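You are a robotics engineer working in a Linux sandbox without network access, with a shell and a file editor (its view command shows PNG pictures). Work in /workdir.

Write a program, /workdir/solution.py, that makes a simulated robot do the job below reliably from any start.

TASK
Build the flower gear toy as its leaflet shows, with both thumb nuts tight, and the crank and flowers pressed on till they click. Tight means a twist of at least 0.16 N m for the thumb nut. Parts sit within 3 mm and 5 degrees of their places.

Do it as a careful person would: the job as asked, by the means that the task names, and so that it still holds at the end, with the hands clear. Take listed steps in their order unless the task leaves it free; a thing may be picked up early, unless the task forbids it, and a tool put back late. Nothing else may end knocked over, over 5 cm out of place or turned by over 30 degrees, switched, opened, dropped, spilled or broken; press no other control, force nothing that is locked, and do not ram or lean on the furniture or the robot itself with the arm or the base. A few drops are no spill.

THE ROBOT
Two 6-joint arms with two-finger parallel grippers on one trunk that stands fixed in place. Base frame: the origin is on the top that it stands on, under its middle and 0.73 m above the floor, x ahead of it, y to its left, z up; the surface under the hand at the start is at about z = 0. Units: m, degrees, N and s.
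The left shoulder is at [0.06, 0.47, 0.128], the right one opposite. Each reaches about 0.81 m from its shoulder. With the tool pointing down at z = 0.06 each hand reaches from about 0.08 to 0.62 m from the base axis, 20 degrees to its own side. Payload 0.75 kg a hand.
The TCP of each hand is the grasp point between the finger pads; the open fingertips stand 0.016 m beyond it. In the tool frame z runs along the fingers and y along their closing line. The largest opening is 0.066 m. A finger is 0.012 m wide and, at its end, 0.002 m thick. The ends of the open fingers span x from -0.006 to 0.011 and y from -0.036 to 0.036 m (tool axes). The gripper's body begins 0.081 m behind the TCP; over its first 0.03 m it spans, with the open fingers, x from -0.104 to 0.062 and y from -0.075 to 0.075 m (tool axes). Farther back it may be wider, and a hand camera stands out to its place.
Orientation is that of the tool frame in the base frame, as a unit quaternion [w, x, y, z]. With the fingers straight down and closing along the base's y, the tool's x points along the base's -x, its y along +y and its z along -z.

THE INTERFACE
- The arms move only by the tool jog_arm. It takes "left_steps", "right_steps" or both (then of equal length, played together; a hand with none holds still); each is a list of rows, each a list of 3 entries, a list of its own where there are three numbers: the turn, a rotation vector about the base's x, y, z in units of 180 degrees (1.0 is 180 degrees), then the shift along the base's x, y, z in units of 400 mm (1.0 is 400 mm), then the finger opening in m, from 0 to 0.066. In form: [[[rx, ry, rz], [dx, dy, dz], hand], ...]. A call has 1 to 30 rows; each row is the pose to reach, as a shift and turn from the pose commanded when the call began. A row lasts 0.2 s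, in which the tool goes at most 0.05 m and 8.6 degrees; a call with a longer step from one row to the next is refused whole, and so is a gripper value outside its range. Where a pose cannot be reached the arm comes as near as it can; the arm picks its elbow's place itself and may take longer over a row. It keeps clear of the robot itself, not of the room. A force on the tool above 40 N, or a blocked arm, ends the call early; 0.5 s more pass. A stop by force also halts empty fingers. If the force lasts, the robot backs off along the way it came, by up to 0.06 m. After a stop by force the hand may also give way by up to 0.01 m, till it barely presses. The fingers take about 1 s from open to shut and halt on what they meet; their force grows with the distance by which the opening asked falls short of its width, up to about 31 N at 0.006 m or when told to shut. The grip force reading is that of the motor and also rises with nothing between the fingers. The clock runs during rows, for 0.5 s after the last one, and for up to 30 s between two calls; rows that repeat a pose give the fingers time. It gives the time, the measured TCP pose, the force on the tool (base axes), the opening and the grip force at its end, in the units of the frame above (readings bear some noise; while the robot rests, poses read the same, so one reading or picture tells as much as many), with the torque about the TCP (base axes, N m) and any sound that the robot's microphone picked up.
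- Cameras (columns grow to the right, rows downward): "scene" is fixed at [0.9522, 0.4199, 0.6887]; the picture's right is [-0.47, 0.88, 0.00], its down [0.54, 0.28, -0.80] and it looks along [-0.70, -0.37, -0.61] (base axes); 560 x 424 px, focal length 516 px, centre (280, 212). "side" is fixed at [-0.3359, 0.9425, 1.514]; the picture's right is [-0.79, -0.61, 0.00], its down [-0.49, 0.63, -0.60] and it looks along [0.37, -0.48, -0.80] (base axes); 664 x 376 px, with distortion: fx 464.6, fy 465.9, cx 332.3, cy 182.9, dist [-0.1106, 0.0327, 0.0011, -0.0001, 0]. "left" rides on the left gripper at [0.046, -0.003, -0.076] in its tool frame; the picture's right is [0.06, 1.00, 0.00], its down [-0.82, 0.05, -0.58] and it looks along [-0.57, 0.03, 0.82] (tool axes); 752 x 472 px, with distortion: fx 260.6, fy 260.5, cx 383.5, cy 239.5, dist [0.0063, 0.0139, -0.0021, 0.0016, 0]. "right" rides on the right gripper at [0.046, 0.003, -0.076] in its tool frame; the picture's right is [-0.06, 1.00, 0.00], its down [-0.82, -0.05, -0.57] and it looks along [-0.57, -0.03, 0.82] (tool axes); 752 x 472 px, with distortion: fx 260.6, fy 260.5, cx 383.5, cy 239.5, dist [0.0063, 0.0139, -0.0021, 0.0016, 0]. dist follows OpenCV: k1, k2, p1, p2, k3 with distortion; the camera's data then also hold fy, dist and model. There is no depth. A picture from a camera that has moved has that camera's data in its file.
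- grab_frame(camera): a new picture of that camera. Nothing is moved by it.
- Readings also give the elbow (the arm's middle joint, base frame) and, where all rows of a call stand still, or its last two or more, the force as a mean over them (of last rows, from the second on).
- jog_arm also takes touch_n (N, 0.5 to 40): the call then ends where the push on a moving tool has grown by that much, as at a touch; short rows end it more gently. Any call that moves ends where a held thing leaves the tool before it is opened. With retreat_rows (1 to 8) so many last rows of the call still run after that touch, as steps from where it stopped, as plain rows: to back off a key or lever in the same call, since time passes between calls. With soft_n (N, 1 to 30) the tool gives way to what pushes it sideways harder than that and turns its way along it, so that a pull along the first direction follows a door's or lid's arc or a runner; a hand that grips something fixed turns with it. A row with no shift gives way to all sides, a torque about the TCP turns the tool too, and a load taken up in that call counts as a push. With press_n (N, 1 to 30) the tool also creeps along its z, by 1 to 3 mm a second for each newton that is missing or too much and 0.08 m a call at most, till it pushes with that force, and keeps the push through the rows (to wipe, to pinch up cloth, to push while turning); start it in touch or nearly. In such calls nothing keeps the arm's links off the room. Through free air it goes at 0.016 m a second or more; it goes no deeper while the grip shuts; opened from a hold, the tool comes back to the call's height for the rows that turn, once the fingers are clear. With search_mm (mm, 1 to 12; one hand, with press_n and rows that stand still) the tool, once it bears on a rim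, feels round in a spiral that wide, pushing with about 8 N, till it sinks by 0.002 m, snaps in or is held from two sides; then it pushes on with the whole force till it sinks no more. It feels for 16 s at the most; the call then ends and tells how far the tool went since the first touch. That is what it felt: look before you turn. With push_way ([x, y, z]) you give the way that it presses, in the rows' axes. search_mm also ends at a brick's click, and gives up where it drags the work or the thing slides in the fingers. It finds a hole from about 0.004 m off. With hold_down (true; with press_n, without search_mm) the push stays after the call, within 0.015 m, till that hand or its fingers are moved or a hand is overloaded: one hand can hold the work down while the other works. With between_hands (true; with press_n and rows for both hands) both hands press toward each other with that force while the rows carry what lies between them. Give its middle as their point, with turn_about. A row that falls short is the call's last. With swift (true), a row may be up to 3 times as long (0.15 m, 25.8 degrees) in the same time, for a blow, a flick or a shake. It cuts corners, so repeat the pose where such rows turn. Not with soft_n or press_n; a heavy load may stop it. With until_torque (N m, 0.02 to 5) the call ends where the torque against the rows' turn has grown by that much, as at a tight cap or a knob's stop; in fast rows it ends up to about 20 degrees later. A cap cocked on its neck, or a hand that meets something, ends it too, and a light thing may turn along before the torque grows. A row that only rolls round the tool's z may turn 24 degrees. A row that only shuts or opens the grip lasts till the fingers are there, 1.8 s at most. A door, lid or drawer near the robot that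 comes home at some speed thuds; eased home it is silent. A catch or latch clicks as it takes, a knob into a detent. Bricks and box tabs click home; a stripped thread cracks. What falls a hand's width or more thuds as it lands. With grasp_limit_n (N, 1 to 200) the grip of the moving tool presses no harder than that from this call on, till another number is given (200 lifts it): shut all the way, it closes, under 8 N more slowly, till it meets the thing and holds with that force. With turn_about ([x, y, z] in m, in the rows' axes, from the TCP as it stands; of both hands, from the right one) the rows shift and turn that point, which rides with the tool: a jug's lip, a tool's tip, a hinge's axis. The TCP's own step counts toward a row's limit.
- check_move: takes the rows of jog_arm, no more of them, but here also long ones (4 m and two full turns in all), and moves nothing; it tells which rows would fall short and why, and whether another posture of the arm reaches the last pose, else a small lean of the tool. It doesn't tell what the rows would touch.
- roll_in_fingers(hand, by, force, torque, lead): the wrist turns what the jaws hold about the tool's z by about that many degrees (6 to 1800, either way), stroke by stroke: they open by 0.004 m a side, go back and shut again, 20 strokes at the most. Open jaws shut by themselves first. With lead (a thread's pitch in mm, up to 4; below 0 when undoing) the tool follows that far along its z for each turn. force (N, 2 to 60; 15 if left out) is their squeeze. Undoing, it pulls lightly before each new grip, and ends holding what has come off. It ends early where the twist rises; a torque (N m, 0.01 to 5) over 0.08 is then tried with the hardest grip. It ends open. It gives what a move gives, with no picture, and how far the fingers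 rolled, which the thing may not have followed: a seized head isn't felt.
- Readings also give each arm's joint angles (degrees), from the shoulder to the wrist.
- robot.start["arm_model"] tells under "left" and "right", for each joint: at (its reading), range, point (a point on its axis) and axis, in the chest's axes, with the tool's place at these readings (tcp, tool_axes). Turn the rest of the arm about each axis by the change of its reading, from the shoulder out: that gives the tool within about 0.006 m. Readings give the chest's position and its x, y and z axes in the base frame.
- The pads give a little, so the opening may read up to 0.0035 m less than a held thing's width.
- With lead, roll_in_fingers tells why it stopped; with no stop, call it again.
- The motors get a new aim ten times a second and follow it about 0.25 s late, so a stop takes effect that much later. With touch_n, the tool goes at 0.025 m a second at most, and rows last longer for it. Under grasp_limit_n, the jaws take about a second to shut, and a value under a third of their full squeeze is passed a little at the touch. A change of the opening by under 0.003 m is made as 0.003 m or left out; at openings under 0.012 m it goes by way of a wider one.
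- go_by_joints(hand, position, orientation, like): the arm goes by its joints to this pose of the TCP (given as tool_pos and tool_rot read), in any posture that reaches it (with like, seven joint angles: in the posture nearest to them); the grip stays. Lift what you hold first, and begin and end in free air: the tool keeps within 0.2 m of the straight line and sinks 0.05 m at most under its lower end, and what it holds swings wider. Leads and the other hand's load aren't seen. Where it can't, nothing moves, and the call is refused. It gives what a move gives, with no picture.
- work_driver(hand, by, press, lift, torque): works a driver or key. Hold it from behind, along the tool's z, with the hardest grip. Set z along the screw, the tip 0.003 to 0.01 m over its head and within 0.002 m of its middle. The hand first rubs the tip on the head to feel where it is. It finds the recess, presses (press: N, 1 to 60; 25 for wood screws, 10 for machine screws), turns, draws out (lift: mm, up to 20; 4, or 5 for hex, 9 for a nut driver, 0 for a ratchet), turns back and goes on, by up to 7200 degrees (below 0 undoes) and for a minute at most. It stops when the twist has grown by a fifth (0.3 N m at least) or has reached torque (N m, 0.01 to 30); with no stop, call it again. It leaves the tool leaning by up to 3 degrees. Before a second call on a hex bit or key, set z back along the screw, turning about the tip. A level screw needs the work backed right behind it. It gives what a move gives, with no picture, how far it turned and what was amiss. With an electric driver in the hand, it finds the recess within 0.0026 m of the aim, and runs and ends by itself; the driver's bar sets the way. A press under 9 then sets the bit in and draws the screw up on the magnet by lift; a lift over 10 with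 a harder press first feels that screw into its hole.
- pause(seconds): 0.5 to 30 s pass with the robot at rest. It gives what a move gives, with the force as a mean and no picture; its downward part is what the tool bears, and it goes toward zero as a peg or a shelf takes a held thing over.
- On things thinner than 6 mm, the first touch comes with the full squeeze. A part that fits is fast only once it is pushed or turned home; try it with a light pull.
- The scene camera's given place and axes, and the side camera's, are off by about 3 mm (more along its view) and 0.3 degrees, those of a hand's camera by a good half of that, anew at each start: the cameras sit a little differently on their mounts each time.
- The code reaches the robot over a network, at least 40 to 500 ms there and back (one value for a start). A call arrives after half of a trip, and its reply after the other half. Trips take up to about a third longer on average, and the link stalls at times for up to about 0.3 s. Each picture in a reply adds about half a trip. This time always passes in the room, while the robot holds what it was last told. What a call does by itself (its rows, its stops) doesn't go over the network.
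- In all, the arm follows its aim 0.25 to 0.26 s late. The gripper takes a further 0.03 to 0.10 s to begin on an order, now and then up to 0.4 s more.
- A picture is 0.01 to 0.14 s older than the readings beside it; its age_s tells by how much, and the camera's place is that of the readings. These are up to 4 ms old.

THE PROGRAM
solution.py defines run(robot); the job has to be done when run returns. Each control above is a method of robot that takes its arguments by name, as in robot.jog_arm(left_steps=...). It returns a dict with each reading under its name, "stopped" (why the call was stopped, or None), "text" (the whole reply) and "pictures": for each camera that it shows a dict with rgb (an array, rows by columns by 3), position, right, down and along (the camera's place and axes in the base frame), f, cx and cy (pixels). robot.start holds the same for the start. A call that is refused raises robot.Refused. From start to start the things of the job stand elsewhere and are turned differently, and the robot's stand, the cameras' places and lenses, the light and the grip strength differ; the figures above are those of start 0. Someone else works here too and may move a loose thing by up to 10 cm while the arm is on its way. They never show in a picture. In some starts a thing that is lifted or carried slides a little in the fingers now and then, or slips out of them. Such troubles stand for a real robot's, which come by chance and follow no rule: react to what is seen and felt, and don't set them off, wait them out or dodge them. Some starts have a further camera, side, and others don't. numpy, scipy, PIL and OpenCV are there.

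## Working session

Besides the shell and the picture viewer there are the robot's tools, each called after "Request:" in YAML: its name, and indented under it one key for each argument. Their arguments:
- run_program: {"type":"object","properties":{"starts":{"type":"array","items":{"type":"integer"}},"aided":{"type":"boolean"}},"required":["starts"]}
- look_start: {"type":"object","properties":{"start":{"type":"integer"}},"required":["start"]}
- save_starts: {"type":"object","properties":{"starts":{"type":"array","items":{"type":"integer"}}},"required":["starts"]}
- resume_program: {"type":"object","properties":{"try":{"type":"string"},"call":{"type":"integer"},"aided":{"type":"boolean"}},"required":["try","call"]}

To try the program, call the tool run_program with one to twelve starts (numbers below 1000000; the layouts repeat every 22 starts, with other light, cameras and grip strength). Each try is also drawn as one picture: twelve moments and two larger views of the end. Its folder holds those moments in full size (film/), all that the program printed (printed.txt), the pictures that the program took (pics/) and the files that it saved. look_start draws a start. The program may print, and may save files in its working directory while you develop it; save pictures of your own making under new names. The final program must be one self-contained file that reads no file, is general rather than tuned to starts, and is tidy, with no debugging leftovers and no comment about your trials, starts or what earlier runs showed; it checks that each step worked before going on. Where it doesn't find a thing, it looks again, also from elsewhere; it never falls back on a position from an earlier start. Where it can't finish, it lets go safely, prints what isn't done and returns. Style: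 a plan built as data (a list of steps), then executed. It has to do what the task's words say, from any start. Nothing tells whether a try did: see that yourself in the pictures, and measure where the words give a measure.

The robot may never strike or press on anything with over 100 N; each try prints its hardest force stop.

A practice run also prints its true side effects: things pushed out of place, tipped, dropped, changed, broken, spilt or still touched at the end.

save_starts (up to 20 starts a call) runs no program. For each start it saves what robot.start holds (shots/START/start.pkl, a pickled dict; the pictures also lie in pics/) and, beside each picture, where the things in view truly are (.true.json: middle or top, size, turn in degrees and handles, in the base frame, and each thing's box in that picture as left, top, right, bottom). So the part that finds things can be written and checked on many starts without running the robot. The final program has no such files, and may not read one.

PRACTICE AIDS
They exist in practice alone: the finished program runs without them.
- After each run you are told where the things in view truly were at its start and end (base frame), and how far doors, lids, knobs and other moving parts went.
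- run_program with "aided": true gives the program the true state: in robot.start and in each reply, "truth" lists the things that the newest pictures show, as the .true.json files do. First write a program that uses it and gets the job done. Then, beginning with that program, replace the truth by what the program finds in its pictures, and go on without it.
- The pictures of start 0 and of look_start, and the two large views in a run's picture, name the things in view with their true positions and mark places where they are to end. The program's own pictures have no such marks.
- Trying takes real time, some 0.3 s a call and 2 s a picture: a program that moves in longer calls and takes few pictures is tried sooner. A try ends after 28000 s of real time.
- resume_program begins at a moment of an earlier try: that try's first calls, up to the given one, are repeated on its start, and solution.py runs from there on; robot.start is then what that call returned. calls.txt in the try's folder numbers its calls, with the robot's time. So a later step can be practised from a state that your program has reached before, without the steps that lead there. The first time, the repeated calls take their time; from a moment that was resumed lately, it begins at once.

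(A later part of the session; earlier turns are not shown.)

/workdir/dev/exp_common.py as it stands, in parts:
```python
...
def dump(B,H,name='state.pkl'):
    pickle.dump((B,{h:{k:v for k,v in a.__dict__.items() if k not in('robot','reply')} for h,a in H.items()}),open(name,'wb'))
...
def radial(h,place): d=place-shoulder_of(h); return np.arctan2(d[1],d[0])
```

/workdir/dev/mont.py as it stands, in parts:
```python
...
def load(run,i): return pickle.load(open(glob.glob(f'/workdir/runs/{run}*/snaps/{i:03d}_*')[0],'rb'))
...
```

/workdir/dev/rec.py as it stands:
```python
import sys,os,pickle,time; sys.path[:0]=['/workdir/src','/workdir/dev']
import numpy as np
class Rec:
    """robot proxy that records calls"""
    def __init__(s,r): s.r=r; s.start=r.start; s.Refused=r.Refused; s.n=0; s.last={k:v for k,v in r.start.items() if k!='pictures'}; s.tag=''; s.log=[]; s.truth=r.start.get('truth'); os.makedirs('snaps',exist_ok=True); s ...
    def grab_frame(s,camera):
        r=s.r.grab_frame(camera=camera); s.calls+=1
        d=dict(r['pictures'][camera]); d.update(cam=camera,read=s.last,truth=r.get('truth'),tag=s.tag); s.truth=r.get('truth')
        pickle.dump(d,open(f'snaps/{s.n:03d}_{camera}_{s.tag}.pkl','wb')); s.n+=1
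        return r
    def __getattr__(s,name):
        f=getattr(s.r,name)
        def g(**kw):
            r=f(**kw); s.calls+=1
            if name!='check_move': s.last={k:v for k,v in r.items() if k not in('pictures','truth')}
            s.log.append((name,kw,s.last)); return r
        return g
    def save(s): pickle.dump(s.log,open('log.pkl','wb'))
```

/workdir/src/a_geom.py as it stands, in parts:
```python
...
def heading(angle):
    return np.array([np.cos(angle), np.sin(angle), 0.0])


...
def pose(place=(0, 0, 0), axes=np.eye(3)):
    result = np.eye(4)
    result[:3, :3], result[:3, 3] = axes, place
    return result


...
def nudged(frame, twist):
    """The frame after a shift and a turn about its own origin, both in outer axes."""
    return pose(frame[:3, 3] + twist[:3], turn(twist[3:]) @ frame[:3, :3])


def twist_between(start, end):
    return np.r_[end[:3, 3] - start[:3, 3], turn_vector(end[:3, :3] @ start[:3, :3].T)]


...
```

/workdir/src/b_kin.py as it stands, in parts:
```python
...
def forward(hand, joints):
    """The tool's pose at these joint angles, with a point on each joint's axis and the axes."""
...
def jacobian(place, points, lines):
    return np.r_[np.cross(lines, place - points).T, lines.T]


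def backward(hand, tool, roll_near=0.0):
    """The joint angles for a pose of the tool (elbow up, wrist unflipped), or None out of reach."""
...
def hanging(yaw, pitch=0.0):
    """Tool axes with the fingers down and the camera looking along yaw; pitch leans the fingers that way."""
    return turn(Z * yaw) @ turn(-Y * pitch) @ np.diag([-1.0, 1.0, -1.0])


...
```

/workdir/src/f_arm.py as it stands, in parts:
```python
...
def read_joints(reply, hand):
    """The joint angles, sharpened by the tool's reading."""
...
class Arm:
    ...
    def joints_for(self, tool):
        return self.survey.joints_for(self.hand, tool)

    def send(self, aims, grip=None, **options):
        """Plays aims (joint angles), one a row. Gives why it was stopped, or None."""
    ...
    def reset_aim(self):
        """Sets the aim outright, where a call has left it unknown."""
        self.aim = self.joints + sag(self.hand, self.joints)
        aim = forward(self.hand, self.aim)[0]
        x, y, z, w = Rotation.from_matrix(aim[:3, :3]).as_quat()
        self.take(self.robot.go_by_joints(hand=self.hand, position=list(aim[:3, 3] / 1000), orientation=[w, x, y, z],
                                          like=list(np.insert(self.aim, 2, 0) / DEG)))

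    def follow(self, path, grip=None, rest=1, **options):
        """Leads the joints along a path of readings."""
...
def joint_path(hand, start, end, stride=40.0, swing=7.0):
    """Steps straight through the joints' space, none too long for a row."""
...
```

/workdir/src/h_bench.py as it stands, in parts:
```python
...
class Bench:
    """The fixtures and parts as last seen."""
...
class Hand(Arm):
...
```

View /workdir/tmp/a.png

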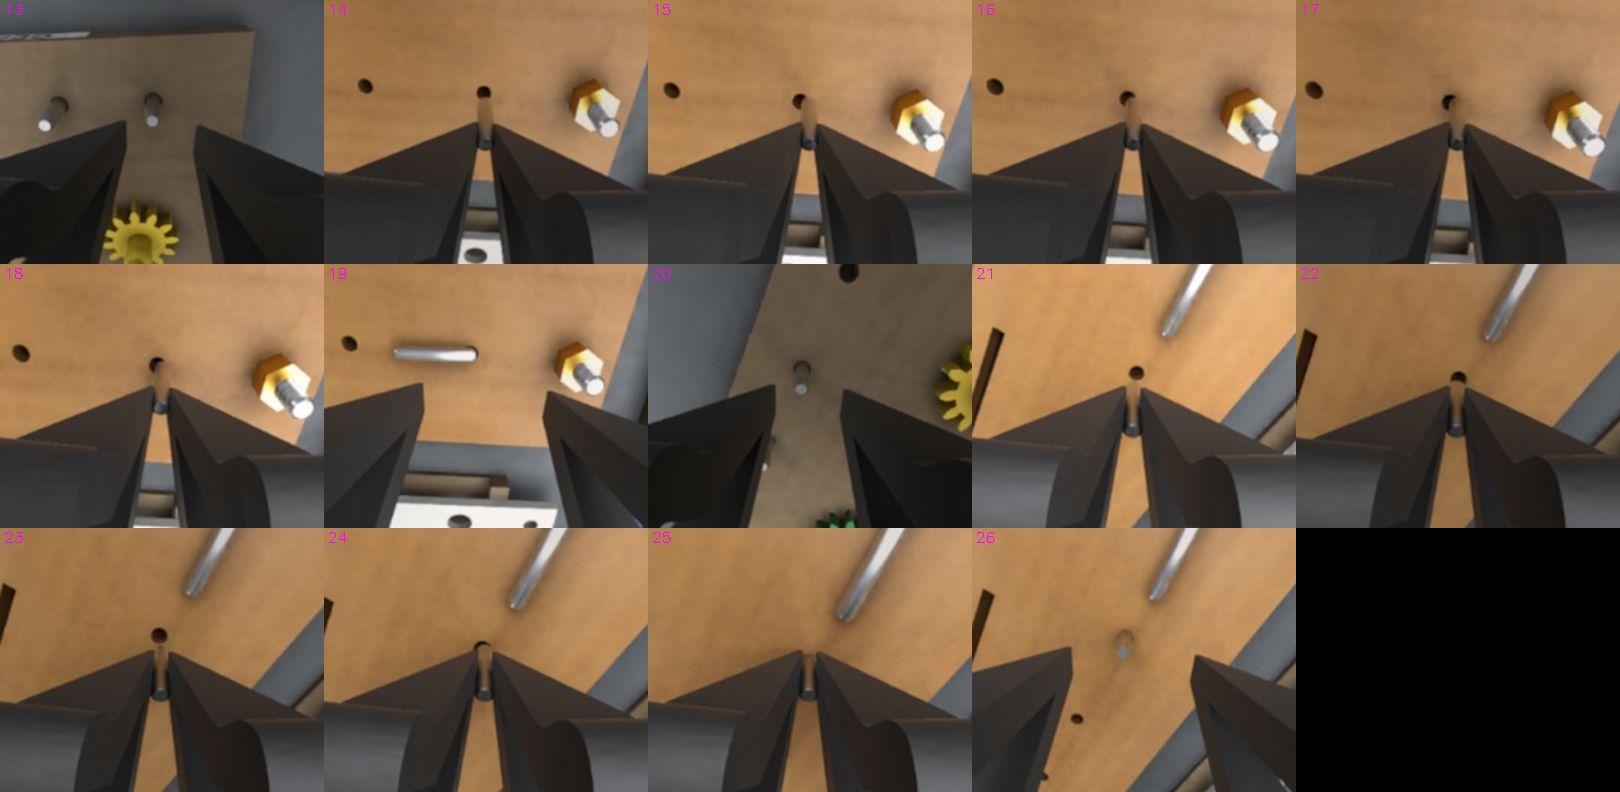

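```bash
cd /workdir/dev; cat > torq.py <<'E'
import sys,pickle; sys.path[:0]=['/workdir/src']
from f_arm import *
np.set_printoptions(precision=2,suppress=True,linewidth=220,floatmode='fixed',sign=' ')
def series(run,h):
    L=pickle.load(open(f'/workdir/runs/{run}/log.pkl','rb')); C=None; out=[]
    for i,(name,kw,r) in enumerate(L):
        if name=='go_by_joints' and kw['hand']==h:
            o=kw['orientation']; C=pose(np.array(kw['position'])*1000,Rotation.from_quat([*o[1:],o[0]]).as_matrix()); n=0
        elif name=='jog_arm' and h+'_steps' in kw:
            row=kw[h+'_steps'][-1]; C=nudged(C,np.r_[np.array(row[1])*400,np.array(row[0])*np.pi]); n=len(kw[h+'_steps'])
        else: continue
        q=read_joints(r,h); T,P,A=forward(h,q); J=jacobian(T[:3,3],P,A); J[:3]/=1000
        tau=-J.T@np.r_[r[h+'_force'],r[h+'_moment']]
        out.append((i,n,backward(h,C,q[5]),q,tau,C,r))
    return out
if __name__=='__main__':
    O=series(sys.argv[1],sys.argv[2]); a,b=int(sys.argv[3]),int(sys.argv[4])
    for p,o in zip(O[a-1:b],O[a:b]):
        print('%3d %2d'%o[:2],'daim',(o[2]-p[2])[:5]/DEG,'dq',(o[3]-p[3])[:5]/DEG,'lead',(o[2]-o[3])[:5]/DEG,'tau',o[4][:5])
E
python3 torq.py 011_start2 left 16 92
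```

```text
 18  7 daim [ -4.13   2.70  25.05  -0.18 -26.65] dq [ -3.67   1.95  25.05  -0.43 -26.40] lead [-0.04 -0.19  0.26  0.03 -0.28] tau [ 0.18  0.53  1.07  0.07 -0.07]
 19  6 daim [ 0.23  4.74  3.33  0.63 -8.14] dq [ 0.03  4.78  3.34  0.52 -7.99] lead [ 0.16 -0.22  0.24  0.15 -0.43] tau [ 0.04  0.69  1.41  0.18  0.02]
 20  1 daim [-0.57 -1.85 -1.10  0.00 -0.00] dq [-0.34 -1.22 -0.13  0.14 -0.24] lead [-0.07 -0.85 -0.72  0.01 -0.20] tau [-0.07 -1.10 -1.60  0.02 -0.19]
 21  1 daim [ 0.00  2.14  0.00 -0.00 -0.00] dq [-0.04  1.42 -0.02  0.10 -0.16] lead [-0.02 -0.13 -0.70 -0.09 -0.04] tau [-0.08 -0.29 -1.45 -0.00 -1.04]
 22  1 daim [ 0.00 -2.44  0.97  0.00  0.00] dq [-0.07 -1.64  0.09 -0.03 -0.00] lead [ 0.04 -0.94  0.18 -0.07 -0.04] tau [-0.03  0.64  2.76  0.09  1.34]
 23  1 daim [ 0.00  2.20  0.08  0.00  0.00] dq [ 0.02  1.17  0.31  0.06 -0.05] lead [ 0.03  0.09 -0.05 -0.13  0.02] tau [ 0.08  0.67  1.14  0.00 -0.11]
 24  1 daim [-0.00 -2.03 -0.99 -0.00 -0.00] dq [-0.03 -1.07 -0.35 -0.13  0.10] lead [ 0.06 -0.87 -0.69  0.01 -0.08] tau [ 0.08 -1.01 -1.51 -0.10  0.13]
 25  1 daim [ 0.56  2.14  0.89  0.00 -0.00] dq [ 0.40  1.71 -0.02  0.02 -0.08] lead [ 0.22 -0.44  0.22 -0.02 -0.00] tau [ 0.15  0.38  0.61  0.24  0.11]
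 26  1 daim [-0.66 -2.65  0.21 -0.00 -0.00] dq [-0.26 -2.31  0.24  0.00  0.02] lead [-0.18 -0.77  0.19 -0.02 -0.03] tau [-0.11  0.61  2.94 -0.01  1.61]
 27  1 daim [ 0.00  0.00  0.00  0.00  0.00] dq [-0.02 -0.13  0.07 -0.15 -0.01] lead [-0.15 -0.64  0.13  0.13 -0.02] tau [ 0.06  0.80  1.96 -0.01  0.50]
 28 10 daim [-0.00 -3.63 -2.85 -0.05  5.75] dq [-0.23 -3.58 -1.91  0.09  5.69] lead [ 0.07 -0.69 -0.81 -0.00  0.04] tau [-0.06 -0.79 -1.17  0.06  0.26]
 29 16 daim [ 24.02  49.65 -61.55  -1.03  12.59] dq [ 23.99  49.19 -62.44  -0.72  13.11] lead [ 0.11 -0.24  0.08 -0.31 -0.48] tau [ 0.47  1.93  1.70  0.14  0.20]
 30  6 daim [-0.68  1.71 -1.70  1.17  1.20] dq [-0.64  1.59 -0.38  0.85  0.49] lead [ 0.07 -0.12 -1.24  0.01  0.24] tau [-0.17 -0.80 -3.23 -0.01 -2.15]
 31  1 daim [ 0.50  0.00 -0.97 -0.00  0.00] dq [ 0.32  0.38 -1.60  0.11  0.55] lead [ 0.25 -0.50 -0.61 -0.11 -0.31] tau [ 0.33 -0.46 -2.38  0.03 -1.62]
 32  1 daim [-0.66 -0.00  0.99  0.00 -0.00] dq [-0.31 -0.01  0.50 -0.03 -0.38] lead [-0.11 -0.49 -0.12 -0.08  0.07] tau [ 0.20  1.03  0.98  0.09  0.39]
 33  1 daim [ 0.46 -0.00  0.00 -0.00  0.00] dq [ 0.15  0.01  0.02 -0.04  0.04] lead [ 0.20 -0.50 -0.14 -0.03  0.03] tau [ 0.10  0.93  1.04  0.01  0.28]
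 34  1 daim [-0.47 -0.00 -0.84  0.00  0.00] dq [-0.10 -0.01 -0.16 -0.00  0.03] lead [-0.17 -0.49 -0.82 -0.03 -0.01] tau [ 0.40 -0.84 -3.28  0.00 -1.97]
 35  1 daim [ 0.43  0.00  0.89  0.00  0.00] dq [ 0.05 -0.01  0.36 -0.02 -0.22] lead [ 0.21 -0.49 -0.30 -0.02  0.22] tau [-0.17  1.43  1.72 -0.13  0.49]
 36  1 daim [-0.00  0.00 -0.88 -0.00  0.00] dq [ 0.05  0.05 -0.31  0.04  0.03] lead [ 0.16 -0.54 -0.87 -0.06  0.18] tau [ 0.01 -0.96 -3.32 -0.16 -1.90]
 37  1 daim [-0.48  0.00  1.00 -0.00 -0.00] dq [-0.23  0.07  0.10 -0.03  0.27] lead [-0.08 -0.61  0.03 -0.02 -0.08] tau [-0.27 -0.06 -1.17 -0.15 -0.68]
 38  2 daim [ 0.00  0.22 -0.00  0.00  0.00] dq [-0.06  0.00  0.15  0.04  0.02] lead [-0.02 -0.39 -0.13 -0.06 -0.11] tau [-0.18  1.56  1.91 -0.04  0.58]
 39  2 daim [ 0.00  0.22  0.00  0.00  0.00] dq [-0.01 -0.02  0.16  0.00 -0.26] lead [-0.02 -0.15 -0.29 -0.06  0.15] tau [-0.16  1.58  1.63 -0.03  0.35]
 40  2 daim [ 0.00  0.22 -0.00  0.00  0.00] dq [ 0.01  0.36 -0.03 -0.01  0.16] lead [-0.02 -0.28 -0.26 -0.05 -0.01] tau [-0.24  0.51 -0.16 -0.12 -0.27]
 41  2 daim [ 0.00  0.23  0.00 -0.00 -0.00] dq [-0.00  0.12  0.02 -0.00 -0.11] lead [-0.02 -0.17 -0.28 -0.05  0.10] tau [-0.21  1.46  1.51 -0.05  0.29]
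 42  2 daim [ 0.00  0.23  0.00  0.00  0.00] dq [-0.02  0.31 -0.00  0.03  0.10] lead [-0.00 -0.25 -0.28 -0.08 -0.00] tau [ 0.11  1.88  0.54  0.02 -0.33]
 43  2 daim [ 0.00  0.23 -0.00  0.00 -0.00] dq [-0.01  0.00 -0.01 -0.00 -0.00] lead [ 0.00 -0.03 -0.27 -0.07  0.00] tau [ 0.55  3.14  1.36  0.20 -0.48]
 44  2 daim [ 0.00  0.23  0.00  0.00  0.00] dq [ 0.00  0.00  0.00  0.00  0.00] lead [ 0.00  0.20 -0.27 -0.07  0.00] tau [-0.20  2.74 -0.89 -0.16 -1.74]
 45  2 daim [ 0.00  0.23  0.00 -0.00  0.00] dq [ 0.00  0.01 -0.01  0.00 -0.01] lead [-0.00  0.42 -0.26 -0.08  0.01] tau [-0.25  4.25  1.78 -0.16 -0.77]
 46  2 daim [-0.00  0.23  0.00 -0.00 -0.00] dq [ 0.00  0.26 -0.40 -0.00  0.41] lead [-0.00  0.39  0.14 -0.07 -0.41] tau [ 0.14  4.86  0.44  0.02 -1.78]
 47  2 daim [ 0.00  0.23 -0.00  0.00  0.00] dq [-0.02  0.04 -0.06  0.03  0.04] lead [ 0.01  0.58  0.20 -0.10 -0.44] tau [-0.49  5.77  2.62 -0.19 -0.88]
 48  2 daim [ 0.00  0.23  0.00 -0.00 -0.00] dq [ 0.01  0.02 -0.02  0.02 -0.10] lead [ 0.00  0.78  0.22 -0.12 -0.34] tau [-0.21  7.44  3.83 -0.04 -0.78]
 49  2 daim [-0.00  0.23 -0.00  0.00  0.00] dq [ 0.00  0.01 -0.01  0.02 -0.04] lead [-0.00  1.00  0.22 -0.15 -0.30] tau [-0.37  7.85  4.07 -0.08 -0.80]
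 50  2 daim [ 0.00  0.23  0.00  0.00 -0.00] dq [-0.00  0.01 -0.02 -0.00 -0.01] lead [ 0.00  1.22  0.24 -0.14 -0.29] tau [-0.15  8.15  2.46 -0.25 -2.02]
 51  2 daim [ 0.00  0.23  0.00  0.00  0.00] dq [ 0.00  0.02 -0.03  0.00 -0.01] lead [ 0.00  1.43  0.27 -0.14 -0.28] tau [-0.18  8.66  2.35 -0.06 -2.26]
 52  1 daim [ 0.00  0.00  0.00  0.00  0.00] dq [-0.05  1.69  0.33  0.01 -0.17] lead [ 0.06 -0.26 -0.06 -0.15 -0.11] tau [ 0.20  1.63  1.55  0.14  0.24]
 53  5 daim [-0.12 -3.85 -3.49 -0.06  5.25] dq [-0.02 -2.14 -2.98 -0.08  5.29] lead [-0.04 -1.98 -0.58 -0.13 -0.15] tau [-0.17 -2.54 -1.53 -0.22  0.24]
 54  1 daim [ 0.00  0.00  0.00  0.00  0.00] dq [ 0.04 -0.20 -0.05 -0.12 -0.13] lead [-0.08 -1.77 -0.52 -0.02 -0.02] tau [-0.25 -0.77  1.60 -0.19  1.45]
 55 17 daim [-13.73 -42.93  60.93  -0.65 -18.07] dq [-13.88 -44.61  60.22  -0.78 -17.71] lead [ 0.07 -0.09  0.19  0.12 -0.37] tau [ 0.19  1.06  1.70  0.11  0.03]
 56  6 daim [ 0.59  4.18  3.41  0.62 -7.51] dq [ 0.21  4.26  3.27  0.60 -7.28] lead [ 0.45 -0.17  0.33  0.14 -0.60] tau [-0.09  0.74  1.12  0.08 -0.07]
 57  1 daim [ 0.13  0.00 -1.12 -0.00  0.00] dq [-0.05 -0.01 -0.06  0.09 -0.21] lead [ 0.62 -0.16 -0.73  0.05 -0.39] tau [ 0.18 -0.50 -2.49  0.13 -1.57]
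 58  1 daim [ 0.13 -1.74 -0.16  0.00 -0.00] dq [ 0.41 -1.20 -0.06  0.06 -0.23] lead [ 0.34 -0.69 -0.84 -0.01 -0.17] tau [-0.04 -1.14 -1.15  0.09 -0.26]
 59  1 daim [-0.75  2.29  0.90 -0.00  0.00] dq [-0.17  1.63 -0.03 -0.15  0.01] lead [-0.24 -0.03  0.09  0.14 -0.18] tau [-0.15  0.60  0.78 -0.23 -0.13]
 60  1 daim [ 0.00 -2.33  0.17 -0.00  0.00] dq [-0.31 -1.85  0.19 -0.10 -0.02] lead [ 0.07 -0.51  0.07  0.24 -0.16] tau [-0.14  0.60  2.64  0.06  1.23]
 61  1 daim [ 0.72  2.50 -0.85  0.00  0.00] dq [ 0.29  2.09 -0.12  0.30  0.04] lead [ 0.50 -0.09 -0.66 -0.05 -0.20] tau [ 0.07 -0.82 -2.58 -0.03 -1.19]
 62  1 daim [-0.60 -2.55  0.00  0.00 -0.00] dq [-0.20 -2.01  0.03 -0.17 -0.10] lead [ 0.10 -0.64 -0.69  0.12 -0.10] tau [-0.05 -0.46  0.13 -0.13  0.19]
 63  1 daim [ 0.53  2.37  0.88 -0.00  0.00] dq [ 0.18  1.73  0.02  0.05 -0.09] lead [ 0.45  0.00  0.17  0.06 -0.00] tau [ 0.26  0.95  1.45  0.19  0.22]
 64  1 daim [ 0.00  0.00  0.00  0.00  0.00] dq [ 0.10  0.13  0.08 -0.09  0.00] lead [ 0.35 -0.12  0.09  0.15 -0.00] tau [ 0.09  1.11  1.07  0.09 -0.25]
 65 10 daim [-0.15 -4.27 -2.52 -0.04  5.37] dq [-0.24 -3.52 -1.70  0.28  5.20] lead [ 0.44 -0.87 -0.73 -0.17  0.17] tau [-0.02 -0.94 -1.35  0.04  0.11]
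 66 18 daim [ 17.38  52.11 -73.60  -0.18  21.97] dq [ 17.76  51.62 -74.27  -0.31  22.36] lead [ 0.06 -0.38 -0.06 -0.03 -0.22] tau [ 0.38  1.73  1.65  0.13  0.41]
 67  6 daim [-0.89  0.94 -0.51  1.59 -0.54] dq [-0.72  1.08  0.06  1.34 -0.72] lead [-0.10 -0.52 -0.62  0.21 -0.04] tau [ 0.25 -0.76 -3.38  0.16 -2.32]
 68  1 daim [-0.04  0.00 -0.23 -0.00  0.00] dq [-0.07  0.09 -0.31  0.01  0.27] lead [-0.07 -0.61 -0.54  0.20 -0.32] tau [-0.00 -1.06 -3.71  0.05 -2.51]
 69  1 daim [ 0.42  0.00 -0.03  0.00 -0.00] dq [ 0.20 -0.00 -0.21 -0.00  0.20] lead [ 0.15 -0.61 -0.36  0.20 -0.51] tau [ 0.38 -1.74 -4.00  0.24 -2.40]
 70  1 daim [-0.57  0.00  0.00 -0.00  0.00] dq [-0.58  0.02 -0.01  0.32 -0.25] lead [ 0.17 -0.63 -0.34 -0.12 -0.27] tau [-0.20  0.53 -0.15 -0.03 -0.55]
 71  1 daim [ 0.67 -0.00  1.04  0.00  0.00] dq [ 0.65  0.03  0.20 -0.14 -0.10] lead [ 0.19 -0.66  0.50  0.02 -0.17] tau [ 0.26  1.38  1.26  0.10  0.57]
 72  1 daim [-0.72  0.00  0.13  0.00 -0.00] dq [-0.69 -0.00  0.48  0.11  0.06] lead [ 0.16 -0.66  0.15 -0.09 -0.23] tau [-0.29  1.60  1.81 -0.06  0.62]
 73  1 daim [ 0.72  0.00 -1.21 -0.00  0.00] dq [ 0.63  0.01 -0.45  0.03  0.10] lead [ 0.25 -0.67 -0.61 -0.11 -0.34] tau [-0.18 -1.56 -3.63  0.05 -2.33]
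 74  1 daim [-0.72 -0.00 -0.06 -0.00 -0.00] dq [-0.39  0.03 -0.21 -0.06 -0.02] lead [-0.08 -0.70 -0.46 -0.05 -0.31] tau [ 0.26 -0.95 -2.71 -0.05 -1.74]
 75  2 daim [ 0.00  0.20  0.00  0.00  0.00] dq [-0.01  0.05 -0.01 -0.03 -0.00] lead [-0.07 -0.55 -0.44 -0.02 -0.31] tau [-0.33 -0.70 -3.06 -0.20 -2.30]
 76  2 daim [ 0.00  0.20 -0.00 -0.00  0.00] dq [ 0.03  0.00 -0.02 -0.02 -0.29] lead [-0.10 -0.34 -0.43  0.01 -0.02] tau [ 0.00  1.19  0.77 -0.06 -0.09]
 77  2 daim [ 0.00  0.20  0.00  0.00 -0.00] dq [-0.03  0.06  0.04  0.01 -0.15] lead [-0.07 -0.20 -0.46 -0.00  0.13] tau [-0.12  0.98  0.09 -0.12 -0.41]
 78  2 daim [ 0.00  0.20  0.00 -0.00  0.00] dq [-0.01  0.07  0.17 -0.02 -0.17] lead [-0.07 -0.07 -0.64  0.02  0.30] tau [-0.80  1.89  1.91 -0.39  0.57]
 79  2 daim [ 0.00  0.20 -0.00  0.00  0.00] dq [ 0.00  0.66 -0.09  0.02  0.55] lead [-0.07 -0.53 -0.55 -0.00 -0.25] tau [ 0.53 -1.06 -3.82  0.13 -2.58]
 80  2 daim [ 0.00  0.21  0.00 -0.00 -0.00] dq [-0.00  0.00 -0.01  0.01 -0.12] lead [-0.06 -0.32 -0.54 -0.02 -0.13] tau [ 0.44  1.03 -0.00  0.13 -0.67]
 81  2 daim [-0.00  0.21 -0.00 -0.00  0.00] dq [-0.01  0.06 -0.02 -0.00 -0.11] lead [-0.05 -0.18 -0.52 -0.01 -0.02] tau [ 0.19  0.86 -0.35  0.02 -0.87]
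 82  2 daim [ 0.00  0.21  0.00 -0.00 -0.00] dq [ 0.06  0.20  0.02  0.04 -0.01] lead [-0.12 -0.17 -0.54 -0.06 -0.01] tau [-0.15  1.53  0.68 -0.10 -0.32]
 83  2 daim [ 0.00  0.21 -0.07  0.00  0.00] dq [ 0.01  0.02  0.04 -0.02 -0.10] lead [-0.13  0.02 -0.65 -0.04  0.09] tau [-0.50  2.03  1.22 -0.21 -0.16]
 84  2 daim [-0.00  0.21 -0.07 -0.00  0.00] dq [ 0.01  0.02  0.05  0.00 -0.09] lead [-0.14  0.21 -0.78 -0.04  0.18] tau [ 0.07  2.08  1.34 -0.09 -0.07]
 85  2 daim [ 0.00  0.21 -0.07  0.00  0.00] dq [ 0.02  1.02 -0.51  0.02  0.39] lead [-0.16 -0.61 -0.34 -0.06 -0.21] tau [-0.25 -1.03 -3.40 -0.11 -2.22]
 86  2 daim [ 0.00  0.21 -0.08 -0.00  0.00] dq [-0.01  0.13 -0.06  0.01  0.02] lead [-0.15 -0.53 -0.35 -0.07 -0.23] tau [-0.12 -0.61 -2.82 -0.03 -2.08]
 87  2 daim [ 0.00  0.21 -0.08  0.00  0.00] dq [ 0.01  0.09 -0.02 -0.01  0.02] lead [-0.16 -0.41 -0.41 -0.06 -0.25] tau [-0.29 -0.28 -2.17 -0.09 -1.83]
 88  2 daim [ 0.00  0.21 -0.08 -0.00 -0.00] dq [-0.02  0.15 -0.06  0.02 -0.02] lead [-0.15 -0.35 -0.42 -0.08 -0.22] tau [-0.38  0.55 -1.10 -0.10 -1.34]
 89  1 daim [ 0.00  0.00  0.00  0.00  0.00] dq [-0.05  0.35 -0.01 -0.08 -0.18] lead [-0.10 -0.71 -0.41  0.00 -0.04] tau [-0.25  0.69  0.97 -0.17  0.35]
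 90  4 daim [-0.20 -3.14 -3.60 -0.13  5.16] dq [-0.24 -1.89 -2.85 -0.01  4.75] lead [-0.05 -1.96 -1.16 -0.12  0.38] tau [ 0.03 -2.53 -1.29 -0.02  0.30]
 91  1 daim [ 0.00  0.00  0.00  0.00  0.00] dq [ 0.04 -0.01 -0.17 -0.25  0.12] lead [-0.09 -1.95 -1.00  0.14  0.26] tau [-0.10 -2.49 -1.28 -0.17  0.28]
 92 16 daim [-15.16 -58.36  83.53   5.52 -39.06] dq [-15.29 -60.78  82.70   5.48 -38.52] lead [ 0.04  0.46 -0.16  0.18 -0.28] tau [-0.20  0.89  1.50 -0.07  0.16]
 93  6 daim [ 1.05  6.38  1.84  1.19 -8.25] dq [ 0.86  6.99  1.31  1.24 -7.80] lead [ 0.23 -0.14  0.37  0.12 -0.73] tau [ 0.02  1.00  1.67  0.12  0.31]
```

```bash
cd /workdir/dev; cat > hyp.py <<'E'
from torq import *
O=series('011_start2','left')+series('011_start4','left')
def test(name,f):
    R=[]
    for o in O:
        C=f(o[5]); a=backward('left',C,o[3][5])
        if a is not None: R.append((a-o[3])/DEG)
    R=np.array(R); print('%-14s'%name,R.std(0),np.median(np.abs(R-np.median(R,0)),0))
rot=lambda C:Rotation.from_matrix(C[:3,:3])
test('none',lambda C:C)
for s in (.002,.005,.01): test('quat %g'%s,lambda C:pose(C[:3,3],Rotation.from_quat(np.round(rot(C).as_quat()/s)*s).as_matrix()))
for s in (.005,.01,.02): test('mat %g'%s,lambda C:pose(C[:3,3],Rotation.from_matrix(np.round(C[:3,:3]/s)*s).as_matrix()))
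for s in (.5,1):
  for e in('xyz','ZYX','zyx'): test(e+' %g'%s,lambda C:pose(C[:3,3],Rotation.from_euler(e,np.round(rot(C).as_euler(e,True)/s)*s,True).as_matrix()))
for p,o in zip(O[28:52],O[29:53]): print(o[0],twist_between(p[5],o[5])*[1,1,1,57.3,57.3,57.3],twist_between(forward('left',p[3])[0],forward('left',o[3])[0])*[1,1,1,57.3,57.3,57.3],np.array(o[6]['left_force']),np.array(o[6]['left_moment']))
E
python3 hyp.py; sed -n 1,60p ../runs/011_start2/calls.txt | cut -c1-200 | tail -22
```

```text
none           [ 0.18  0.61  0.44  0.18  0.21  0.26] [ 0.13  0.29  0.37  0.08  0.13  0.13]
quat 0.002     [ 0.19  0.61  0.44  0.20  0.22  0.29] [ 0.12  0.30  0.37  0.11  0.14  0.15]
quat 0.005     [ 0.21  0.63  0.46  0.29  0.31  0.39] [ 0.14  0.30  0.38  0.16  0.23  0.23]
quat 0.01      [ 0.27  0.64  0.58  0.57  0.54  0.73] [ 0.17  0.39  0.43  0.34  0.39  0.41]
mat 0.005      [ 0.19  0.61  0.44  0.21  0.22  0.30] [ 0.12  0.29  0.38  0.10  0.15  0.15]
mat 0.01       [ 0.20  0.62  0.44  0.28  0.26  0.36] [ 0.13  0.31  0.37  0.15  0.18  0.22]
mat 0.02       [ 0.25  0.65  0.52  0.48  0.41  0.60] [ 0.14  0.35  0.42  0.27  0.29  0.32]
xyz 0.5        [ 0.20  0.62  0.47  0.29  0.29  0.36] [ 0.09  0.30  0.38  0.17  0.19  0.19]
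ZYX 0.5        [ 0.20  0.62  0.47  0.29  0.29  0.36] [ 0.09  0.30  0.38  0.17  0.19  0.19]
zyx 0.5        [ 0.21  0.62  0.48  0.29  0.29  0.37] [ 0.12  0.31  0.39  0.17  0.20  0.22]
xyz 1          [ 0.24  0.64  0.54  0.44  0.47  0.59] [ 0.12  0.36  0.41  0.19  0.34  0.30]
ZYX 1          [ 0.24  0.64  0.54  0.44  0.47  0.59] [ 0.12  0.36  0.41  0.19  0.34  0.30]
zyx 1          [ 0.26  0.64  0.53  0.50  0.43  0.60] [ 0.15  0.33  0.40  0.31  0.32  0.32]
31 [-1.11 -6.42  4.93 -0.85 -0.48 -0.50] [ 0.43 -6.78  4.76 -0.64 -0.25  0.06] [-3.40  7.10  0.00] [ 0.02  0.07  0.02]
32 [ 2.21  7.17 -5.02  0.86  0.49  0.66] [ 1.61  2.42 -2.42  0.11  0.04  0.42] [ 0.90 -0.70  1.70] [-0.16 -0.08  0.00]
33 [-3.24 -1.92  0.00  0.00 -0.00 -0.46] [-1.06 -0.34 -0.14  0.08 -0.00 -0.19] [ 1.10 -1.60  2.00] [ 0.08  0.08  0.04]
34 [ 5.47 -1.77  4.25 -0.73 -0.42  0.47] [ 1.05 -0.21  0.84 -0.11 -0.07 -0.00] [-4.70  9.60 -0.90] [-0.19  0.01  0.00]
35 [-5.30  2.16 -4.49  0.77  0.44 -0.43] [-0.87  0.78 -1.75  0.12  0.05  0.13] [ 1.40 -3.30  3.10] [ 0.16  0.17  0.05]
36 [ 2.23 -3.93  4.46 -0.77 -0.43  0.00] [ 0.29 -1.51  1.09 -0.21 -0.08 -0.13] [-5.40  9.20 -1.30] [-0.26 -0.02  0.00]
37 [ 0.86  6.45 -5.04  0.87  0.49  0.48] [ 1.01  2.35 -1.08  0.40  0.19  0.23] [-2.80  3.70 -0.10] [-0.23 -0.08 -0.03]
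38 [-0.10  0.17 -1.83  0.19  0.11 -0.00] [-0.13  0.96 -0.79  0.14  0.12  0.09] [ 1.70 -3.60  3.30] [ 0.18  0.11  0.00]
39 [-0.10  0.18 -1.83  0.19  0.11 -0.00] [ 0.09 -0.04 -0.60 -0.11 -0.06  0.06] [ 1.20 -2.60  3.50] [ 0.18  0.13 -0.02]
40 [-0.11  0.19 -1.83  0.19  0.11  0.00] [-0.43  0.67 -2.76  0.43  0.24  0.00] [-1.40  1.40  1.10] [-0.11 -0.03 -0.01]
41 [-0.11  0.19 -1.84  0.20  0.11  0.00] [ 0.11 -0.12 -1.08  0.03  0.01  0.00] [ 1.00 -2.60  3.30] [ 0.22  0.12  0.01]
42 [-0.12  0.20 -1.84  0.20  0.11 -0.00] [-0.29  0.61 -2.50  0.34  0.22 -0.04] [-1.10  2.20  4.00] [-0.16 -0.07  0.03]
43 [-0.12  0.21 -1.85  0.20  0.11 -0.00] [ 0.09  0.01  0.00 -0.00 -0.01  0.00] [ 0.10  2.10  7.20] [ 0.06  0.10  0.01]
44 [-0.12  0.21 -1.85  0.20  0.11  0.00] [ 0.00  0.00  0.00  0.00  0.00  0.00] [-5.40  8.20  6.70] [-0.24 -0.05  0.00]
45 [-0.13  0.22 -1.85  0.20  0.11  0.00] [-0.01 -0.08  0.00 -0.01 -0.00 -0.00] [-1.80  1.80 10.00] [ 0.18  0.20  0.04]
46 [-0.13  0.23 -1.85  0.20  0.11 -0.00] [ 0.22 -0.33 -0.13  0.24  0.13  0.01] [-4.60  8.20 11.40] [-0.14 -0.03  0.02]
47 [-0.13  0.23 -1.85  0.20  0.11  0.00] [ 0.09 -0.12  0.00 -0.00  0.03  0.02] [-2.30  1.60 13.40] [ 0.27  0.19  0.05]
48 [-0.14  0.24 -1.85  0.20  0.11  0.00] [ 0.08 -0.45 -0.10 -0.09 -0.03 -0.00] [-1.20  1.20 17.00] [ 0.31  0.26 -0.02]
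49 [-0.14  0.25 -1.84  0.20  0.11 -0.00] [ 0.00 -0.21 -0.06 -0.04  0.00 -0.10] [-1.50  1.00 17.90] [ 0.34  0.25 -0.01]
50 [-0.15  0.25 -1.84  0.20  0.11  0.00] [ 0.08 -0.08  0.00 -0.01 -0.01  0.00] [-4.80  7.20 19.10] [ 0.08  0.33  0.05]
51 [-0.15  0.26 -1.84  0.20  0.11 -0.00] [ 0.08 -0.16  0.00 -0.02 -0.01 -0.00] [-5.60  8.70 20.20] [ 0.08  0.13 -0.01]
52 [ 0.00  0.00  0.00  0.00  0.00  0.00] [ -1.29   3.06 -15.32   1.60   0.93  -0.01] [ 1.70 -2.10  3.60] [ 0.24  0.09  0.02]
53 [ 2.70 -1.99 48.94 -1.75 -1.15  0.24] [ 0.31  0.71 32.41  0.22 -0.03  0.15] [-0.60  0.20 -6.00] [-0.28 -0.05  0.02]
54 [ 0.00  0.00  0.00  0.00  0.00  0.00] [ 0.51 -0.72  1.90 -0.28 -0.29 -0.05] [ 3.70 -7.40 -2.00] [ 0.14  0.18  0.04]
39 44.4 s jog_arm
40 45.1 s jog_arm
41 45.9 s jog_arm
42 47.1 s jog_arm
43 49.6 s jog_arm
44 53.4 s jog_arm
45 53.5 s grab_frame
46 55.4 s jog_arm
47 55.4 s grab_frame
48 56.5 s jog_arm
49 57.2 s jog_arm
50 58.0 s jog_arm
51 58.8 s jog_arm
52 59.6 s jog_arm
53 60.4 s jog_arm
54 61.2 s jog_arm
55 62.1 s jog_arm
56 63.1 s jog_arm
57 64.1 s jog_arm
58 64.1 s grab_frame
59 65.2 s jog_arm
60 66.2 s jog_arm
```

```bash
cd /workdir; cat runs/007_start1/solution.py | head -60; echo ------; cat runs/008_start1/solution.py | head -50; ls runs/007_start1 runs/008_start1
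```

```text
import sys; sys.path.insert(0,'/workdir/dev')
from geo0 import *
def run(robot):
    b=Bot(robot); L=[]
    b.move('right',[0.28,-0.36,0.2],down())
    h='left'
    def rec(tag,qc):
        r=b.last; L.append((tag,np.array(qc),{k:v for k,v in r.items() if k.startswith('left') or k=='t'}))
    for p,R in (([0.30,0.0,0.12],down(-60,25)),([0.30,0.30,0.12],down(0,0))):
        q=ik(h,np.array(p),R,[60,20,80,0,70,0]); qq=Rot.from_matrix(R).as_quat()
        b.last=robot.go_by_joints(hand=h,position=p,orientation=[qq[3],*qq[:3]],like=[q[0],q[1],0,*q[2:]])
        print(b.last['text'][:600])
        b.cmd[h]=[np.array(p),R,0.066]; rec('go',q)
        for k in range(4): b.last=robot.pause(seconds=1+k*2); rec('pause',q)
        for j in range(6):
            qc=q.copy(); st=[0.1,0.2,0.2,0.4,0.15,0.15][j]
            for d in [1]*8+[-1]*16+[1]*12+[0]*2+[-1]*4:
                qc[j]+=d*st; a,B,_,_=fk(h,qc)
                b.rows(h,[(a,B,0.066)]*2); rec('j%d'%j,qc)
    pickle.dump(L,open('id.pkl','wb'))
------
import sys; sys.path.insert(0,'/workdir/dev')
from geo0 import *
def run(robot):
    b=Bot(robot); L=[]; rng=np.random.default_rng(0)
    b.move('right',[0.28,-0.36,0.2],down())
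    h='left'; up=np.array([0,0,1e-3])
    def rec(tag,p):
        r=b.last; L.append((tag,np.array(p),{k:v for k,v in r.items() if k.startswith('left') or k=='t'}))
    for n,(p0,R) in enumerate((([0.30,-0.08,0.12],down(-65,28)),([0.30,0.08,0.12],down(-58,0)))):
        b.move(h,p0,R)
        for mode in ('plain','slow','joint','side'):
            for k in range(12):
                p=p0+np.r_[rng.uniform(-1.5,1.5,2),0]*1e-3
                if mode=='plain': poses=[(p+up*z,R,0.066) for z in (10,20,20,16,12,8,4,2,0,0)]
                if mode=='slow': poses=[(p+up*z,R,0.066) for z in (10,20,20,16,12,10,8,7,6,5,4,3,2,1,0,0,0)]
                if mode=='side': poses=[(p+up*z+np.array([1e-3,0,0])*max(0,z-6)*0.5,R,0.066) for z in (10,20,20,16,12,10,8,7,6,5,4,3,2,1,0,0,0)]
                if mode=='joint':
                    q=ik(h,p,R,[60,20,80,0,70,0]); dq=ik(h,p+up*10,R,q)-q; ex=np.sign(dq+1e-6)*np.array([0.7,1.8,1.2,1.5,1.5,1.5])
                    poses=[(p+up*10,R,0.066)]+[(*fk(h,q+ex*s)[:2],0.066) for s in (1,1,.8,.6,.4,.3,.2,.1,0,0,0)]
                b.rows(h,poses); rec((n,mode),p)
            for k in range(8):
                p=p-up; b.rows(h,[(p,R,0.066)]*2); rec((n,mode,'desc'),p)
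    pickle.dump(L,open('id.pkl','wb'))
runs/007_start1:
calls.txt
film
film.png
id.pkl
pics
printed.txt
solution.py

runs/008_start1:
calls.txt
film
film.png
id.pkl
pics
printed.txt
solution.py
```

```bash
cd /workdir; cat > solution.py <<'E'
import sys; sys.path.insert(0,'/workdir/dev')
from exp_common import *
def run(robot):
    robot=Rec(robot); B=Bench(); H={h:Hand(robot,h,B) for h in SIDE}; h='left'; a=H[h]
    for k in SIDE: H[k].reset_aim()
    H['right'].follow(joint_path('right',H['right'].joints,H['right'].joints_for(pose([230,-330,200],hanging(0)))))
    p=np.array([290,0,130.]); yaw=radial(h,p); T=pose(p,hanging(yaw,15*DEG)); q=backward(h,T); a.send([q,q]); L=[]
    def cart(tag,tw,pre,n):
        a.send([backward(h,nudged(T,-tw*pre)),backward(h,nudged(T,-tw*pre/2)),q,q]); L.append((tag,a.aim,a.joints))
        for k in range(1,n): a.send([backward(h,nudged(T,tw*k))]); L.append((tag,a.aim,a.joints))
    def joint(tag,j,d,pre,n,wig):
        e=np.eye(6)[j]*d*DEG; w=np.eye(6)[5]*wig*DEG
        a.send([q-e*pre,q-e*pre/2,q+w,q,q]); L.append((tag,a.aim,a.joints))
        for k in range(1,n): a.send([q+e*k+w,q+e*k] if wig else [q+e*k]); L.append((tag,a.aim,a.joints))
    r,t=heading(yaw),heading(yaw+np.pi/2)
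    cart('roll',np.r_[0,0,0,T[:3,2]*.1*DEG],30,20)
    cart('pitch',np.r_[0,0,0,t*.1*DEG],60,20)
    cart('z',np.r_[-Z*.2,0,0,0],120,20)
    cart('tan',np.r_[t*.2,0,0,0],80,20)
    cart('rad',np.r_[r*.2,0,0,0],80,20)
    for j,d in ((0,.025),(1,.03),(2,-.04),(4,.06)):
        for wig in (0,2): joint('j%d w%d'%(j,wig),j,d,100,16,wig)
    pickle.dump(L,open('id.pkl','wb')); robot.save()
E
```

```text
(no output)
```

Request:
run_program:
  starts: [2]

```text
start 2: the program ran to its end; ended at 204 s after 232 calls; force stops 0; side effects: none; picture: runs/012_start2/film.png
truly, at the start (base frame, m): gear toy base middle [0.28, -0.025, 0.027], turned -90.0 degrees; green hub gear middle [0.287, 0.243, 0.034], turned -85.0 degrees; red hub gear middle [0.39, 0.393, 0.034], turned 67.0 degrees; yellow hub gear middle [0.28, 0.356, 0.034], turned -51.0 degrees; blue hub gear middle [0.371, 0.193, 0.034], turned 33.0 degrees; pink hub gear middle [0.373, 0.295, 0.034], turned -17.0 degrees; bridge strip middle [0.4, -0.025, 0.018], turned -90.0 degrees; gift sign middle [0.235, -0.4, 0.026], turned -90.0 degrees; green crank middle [0.38, -0.179, 0.008], turned -98.0 degrees; red flower middle [0.391, -0.356, 0.028], turned -135.0 degrees; yellow flower middle [0.303, -0.438, 0.028], turned -135.0 degrees; blue flower middle [0.33, -0.375, 0.028], turned 41.0 degrees; pink flower middle [0.276, -0.298, 0.028], turned -90.0 degrees; thumb nut middle [0.185, -0.221, 0.007], turned -46.0 degrees; thumb nut middle [0.204, -0.329, 0.024], turned -15.0 degrees; bridge rest middle [0.4, -0.025, 0.007], turned -90.0 degrees
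truly, at the end (base frame, m): gear toy base middle [0.28, -0.025, 0.027], turned -90.0 degrees; green hub gear middle [0.287, 0.243, 0.034], turned -85.0 degrees; red hub gear middle [0.39, 0.393, 0.034], turned 67.0 degrees; yellow hub gear middle [0.28, 0.356, 0.034], turned -51.0 degrees; blue hub gear middle [0.371, 0.193, 0.034], turned 33.0 degrees; pink hub gear middle [0.373, 0.295, 0.034], turned -17.0 degrees; bridge strip middle [0.4, -0.025, 0.018], turned -90.0 degrees; gift sign middle [0.235, -0.4, 0.026], turned -90.0 degrees; green crank middle [0.38, -0.179, 0.008], turned -98.0 degrees; red flower middle [0.391, -0.356, 0.028], turned -135.0 degrees; yellow flower middle [0.303, -0.438, 0.028], turned -135.0 degrees; blue flower middle [0.33, -0.375, 0.028], turned 41.0 degrees; pink flower middle [0.276, -0.298, 0.028], turned -90.0 degrees; thumb nut middle [0.185, -0.221, 0.007], turned -46.0 degrees; thumb nut middle [0.204, -0.329, 0.024], turned -15.0 degrees; bridge rest middle [0.4, -0.025, 0.007], turned -90.0 degrees
```

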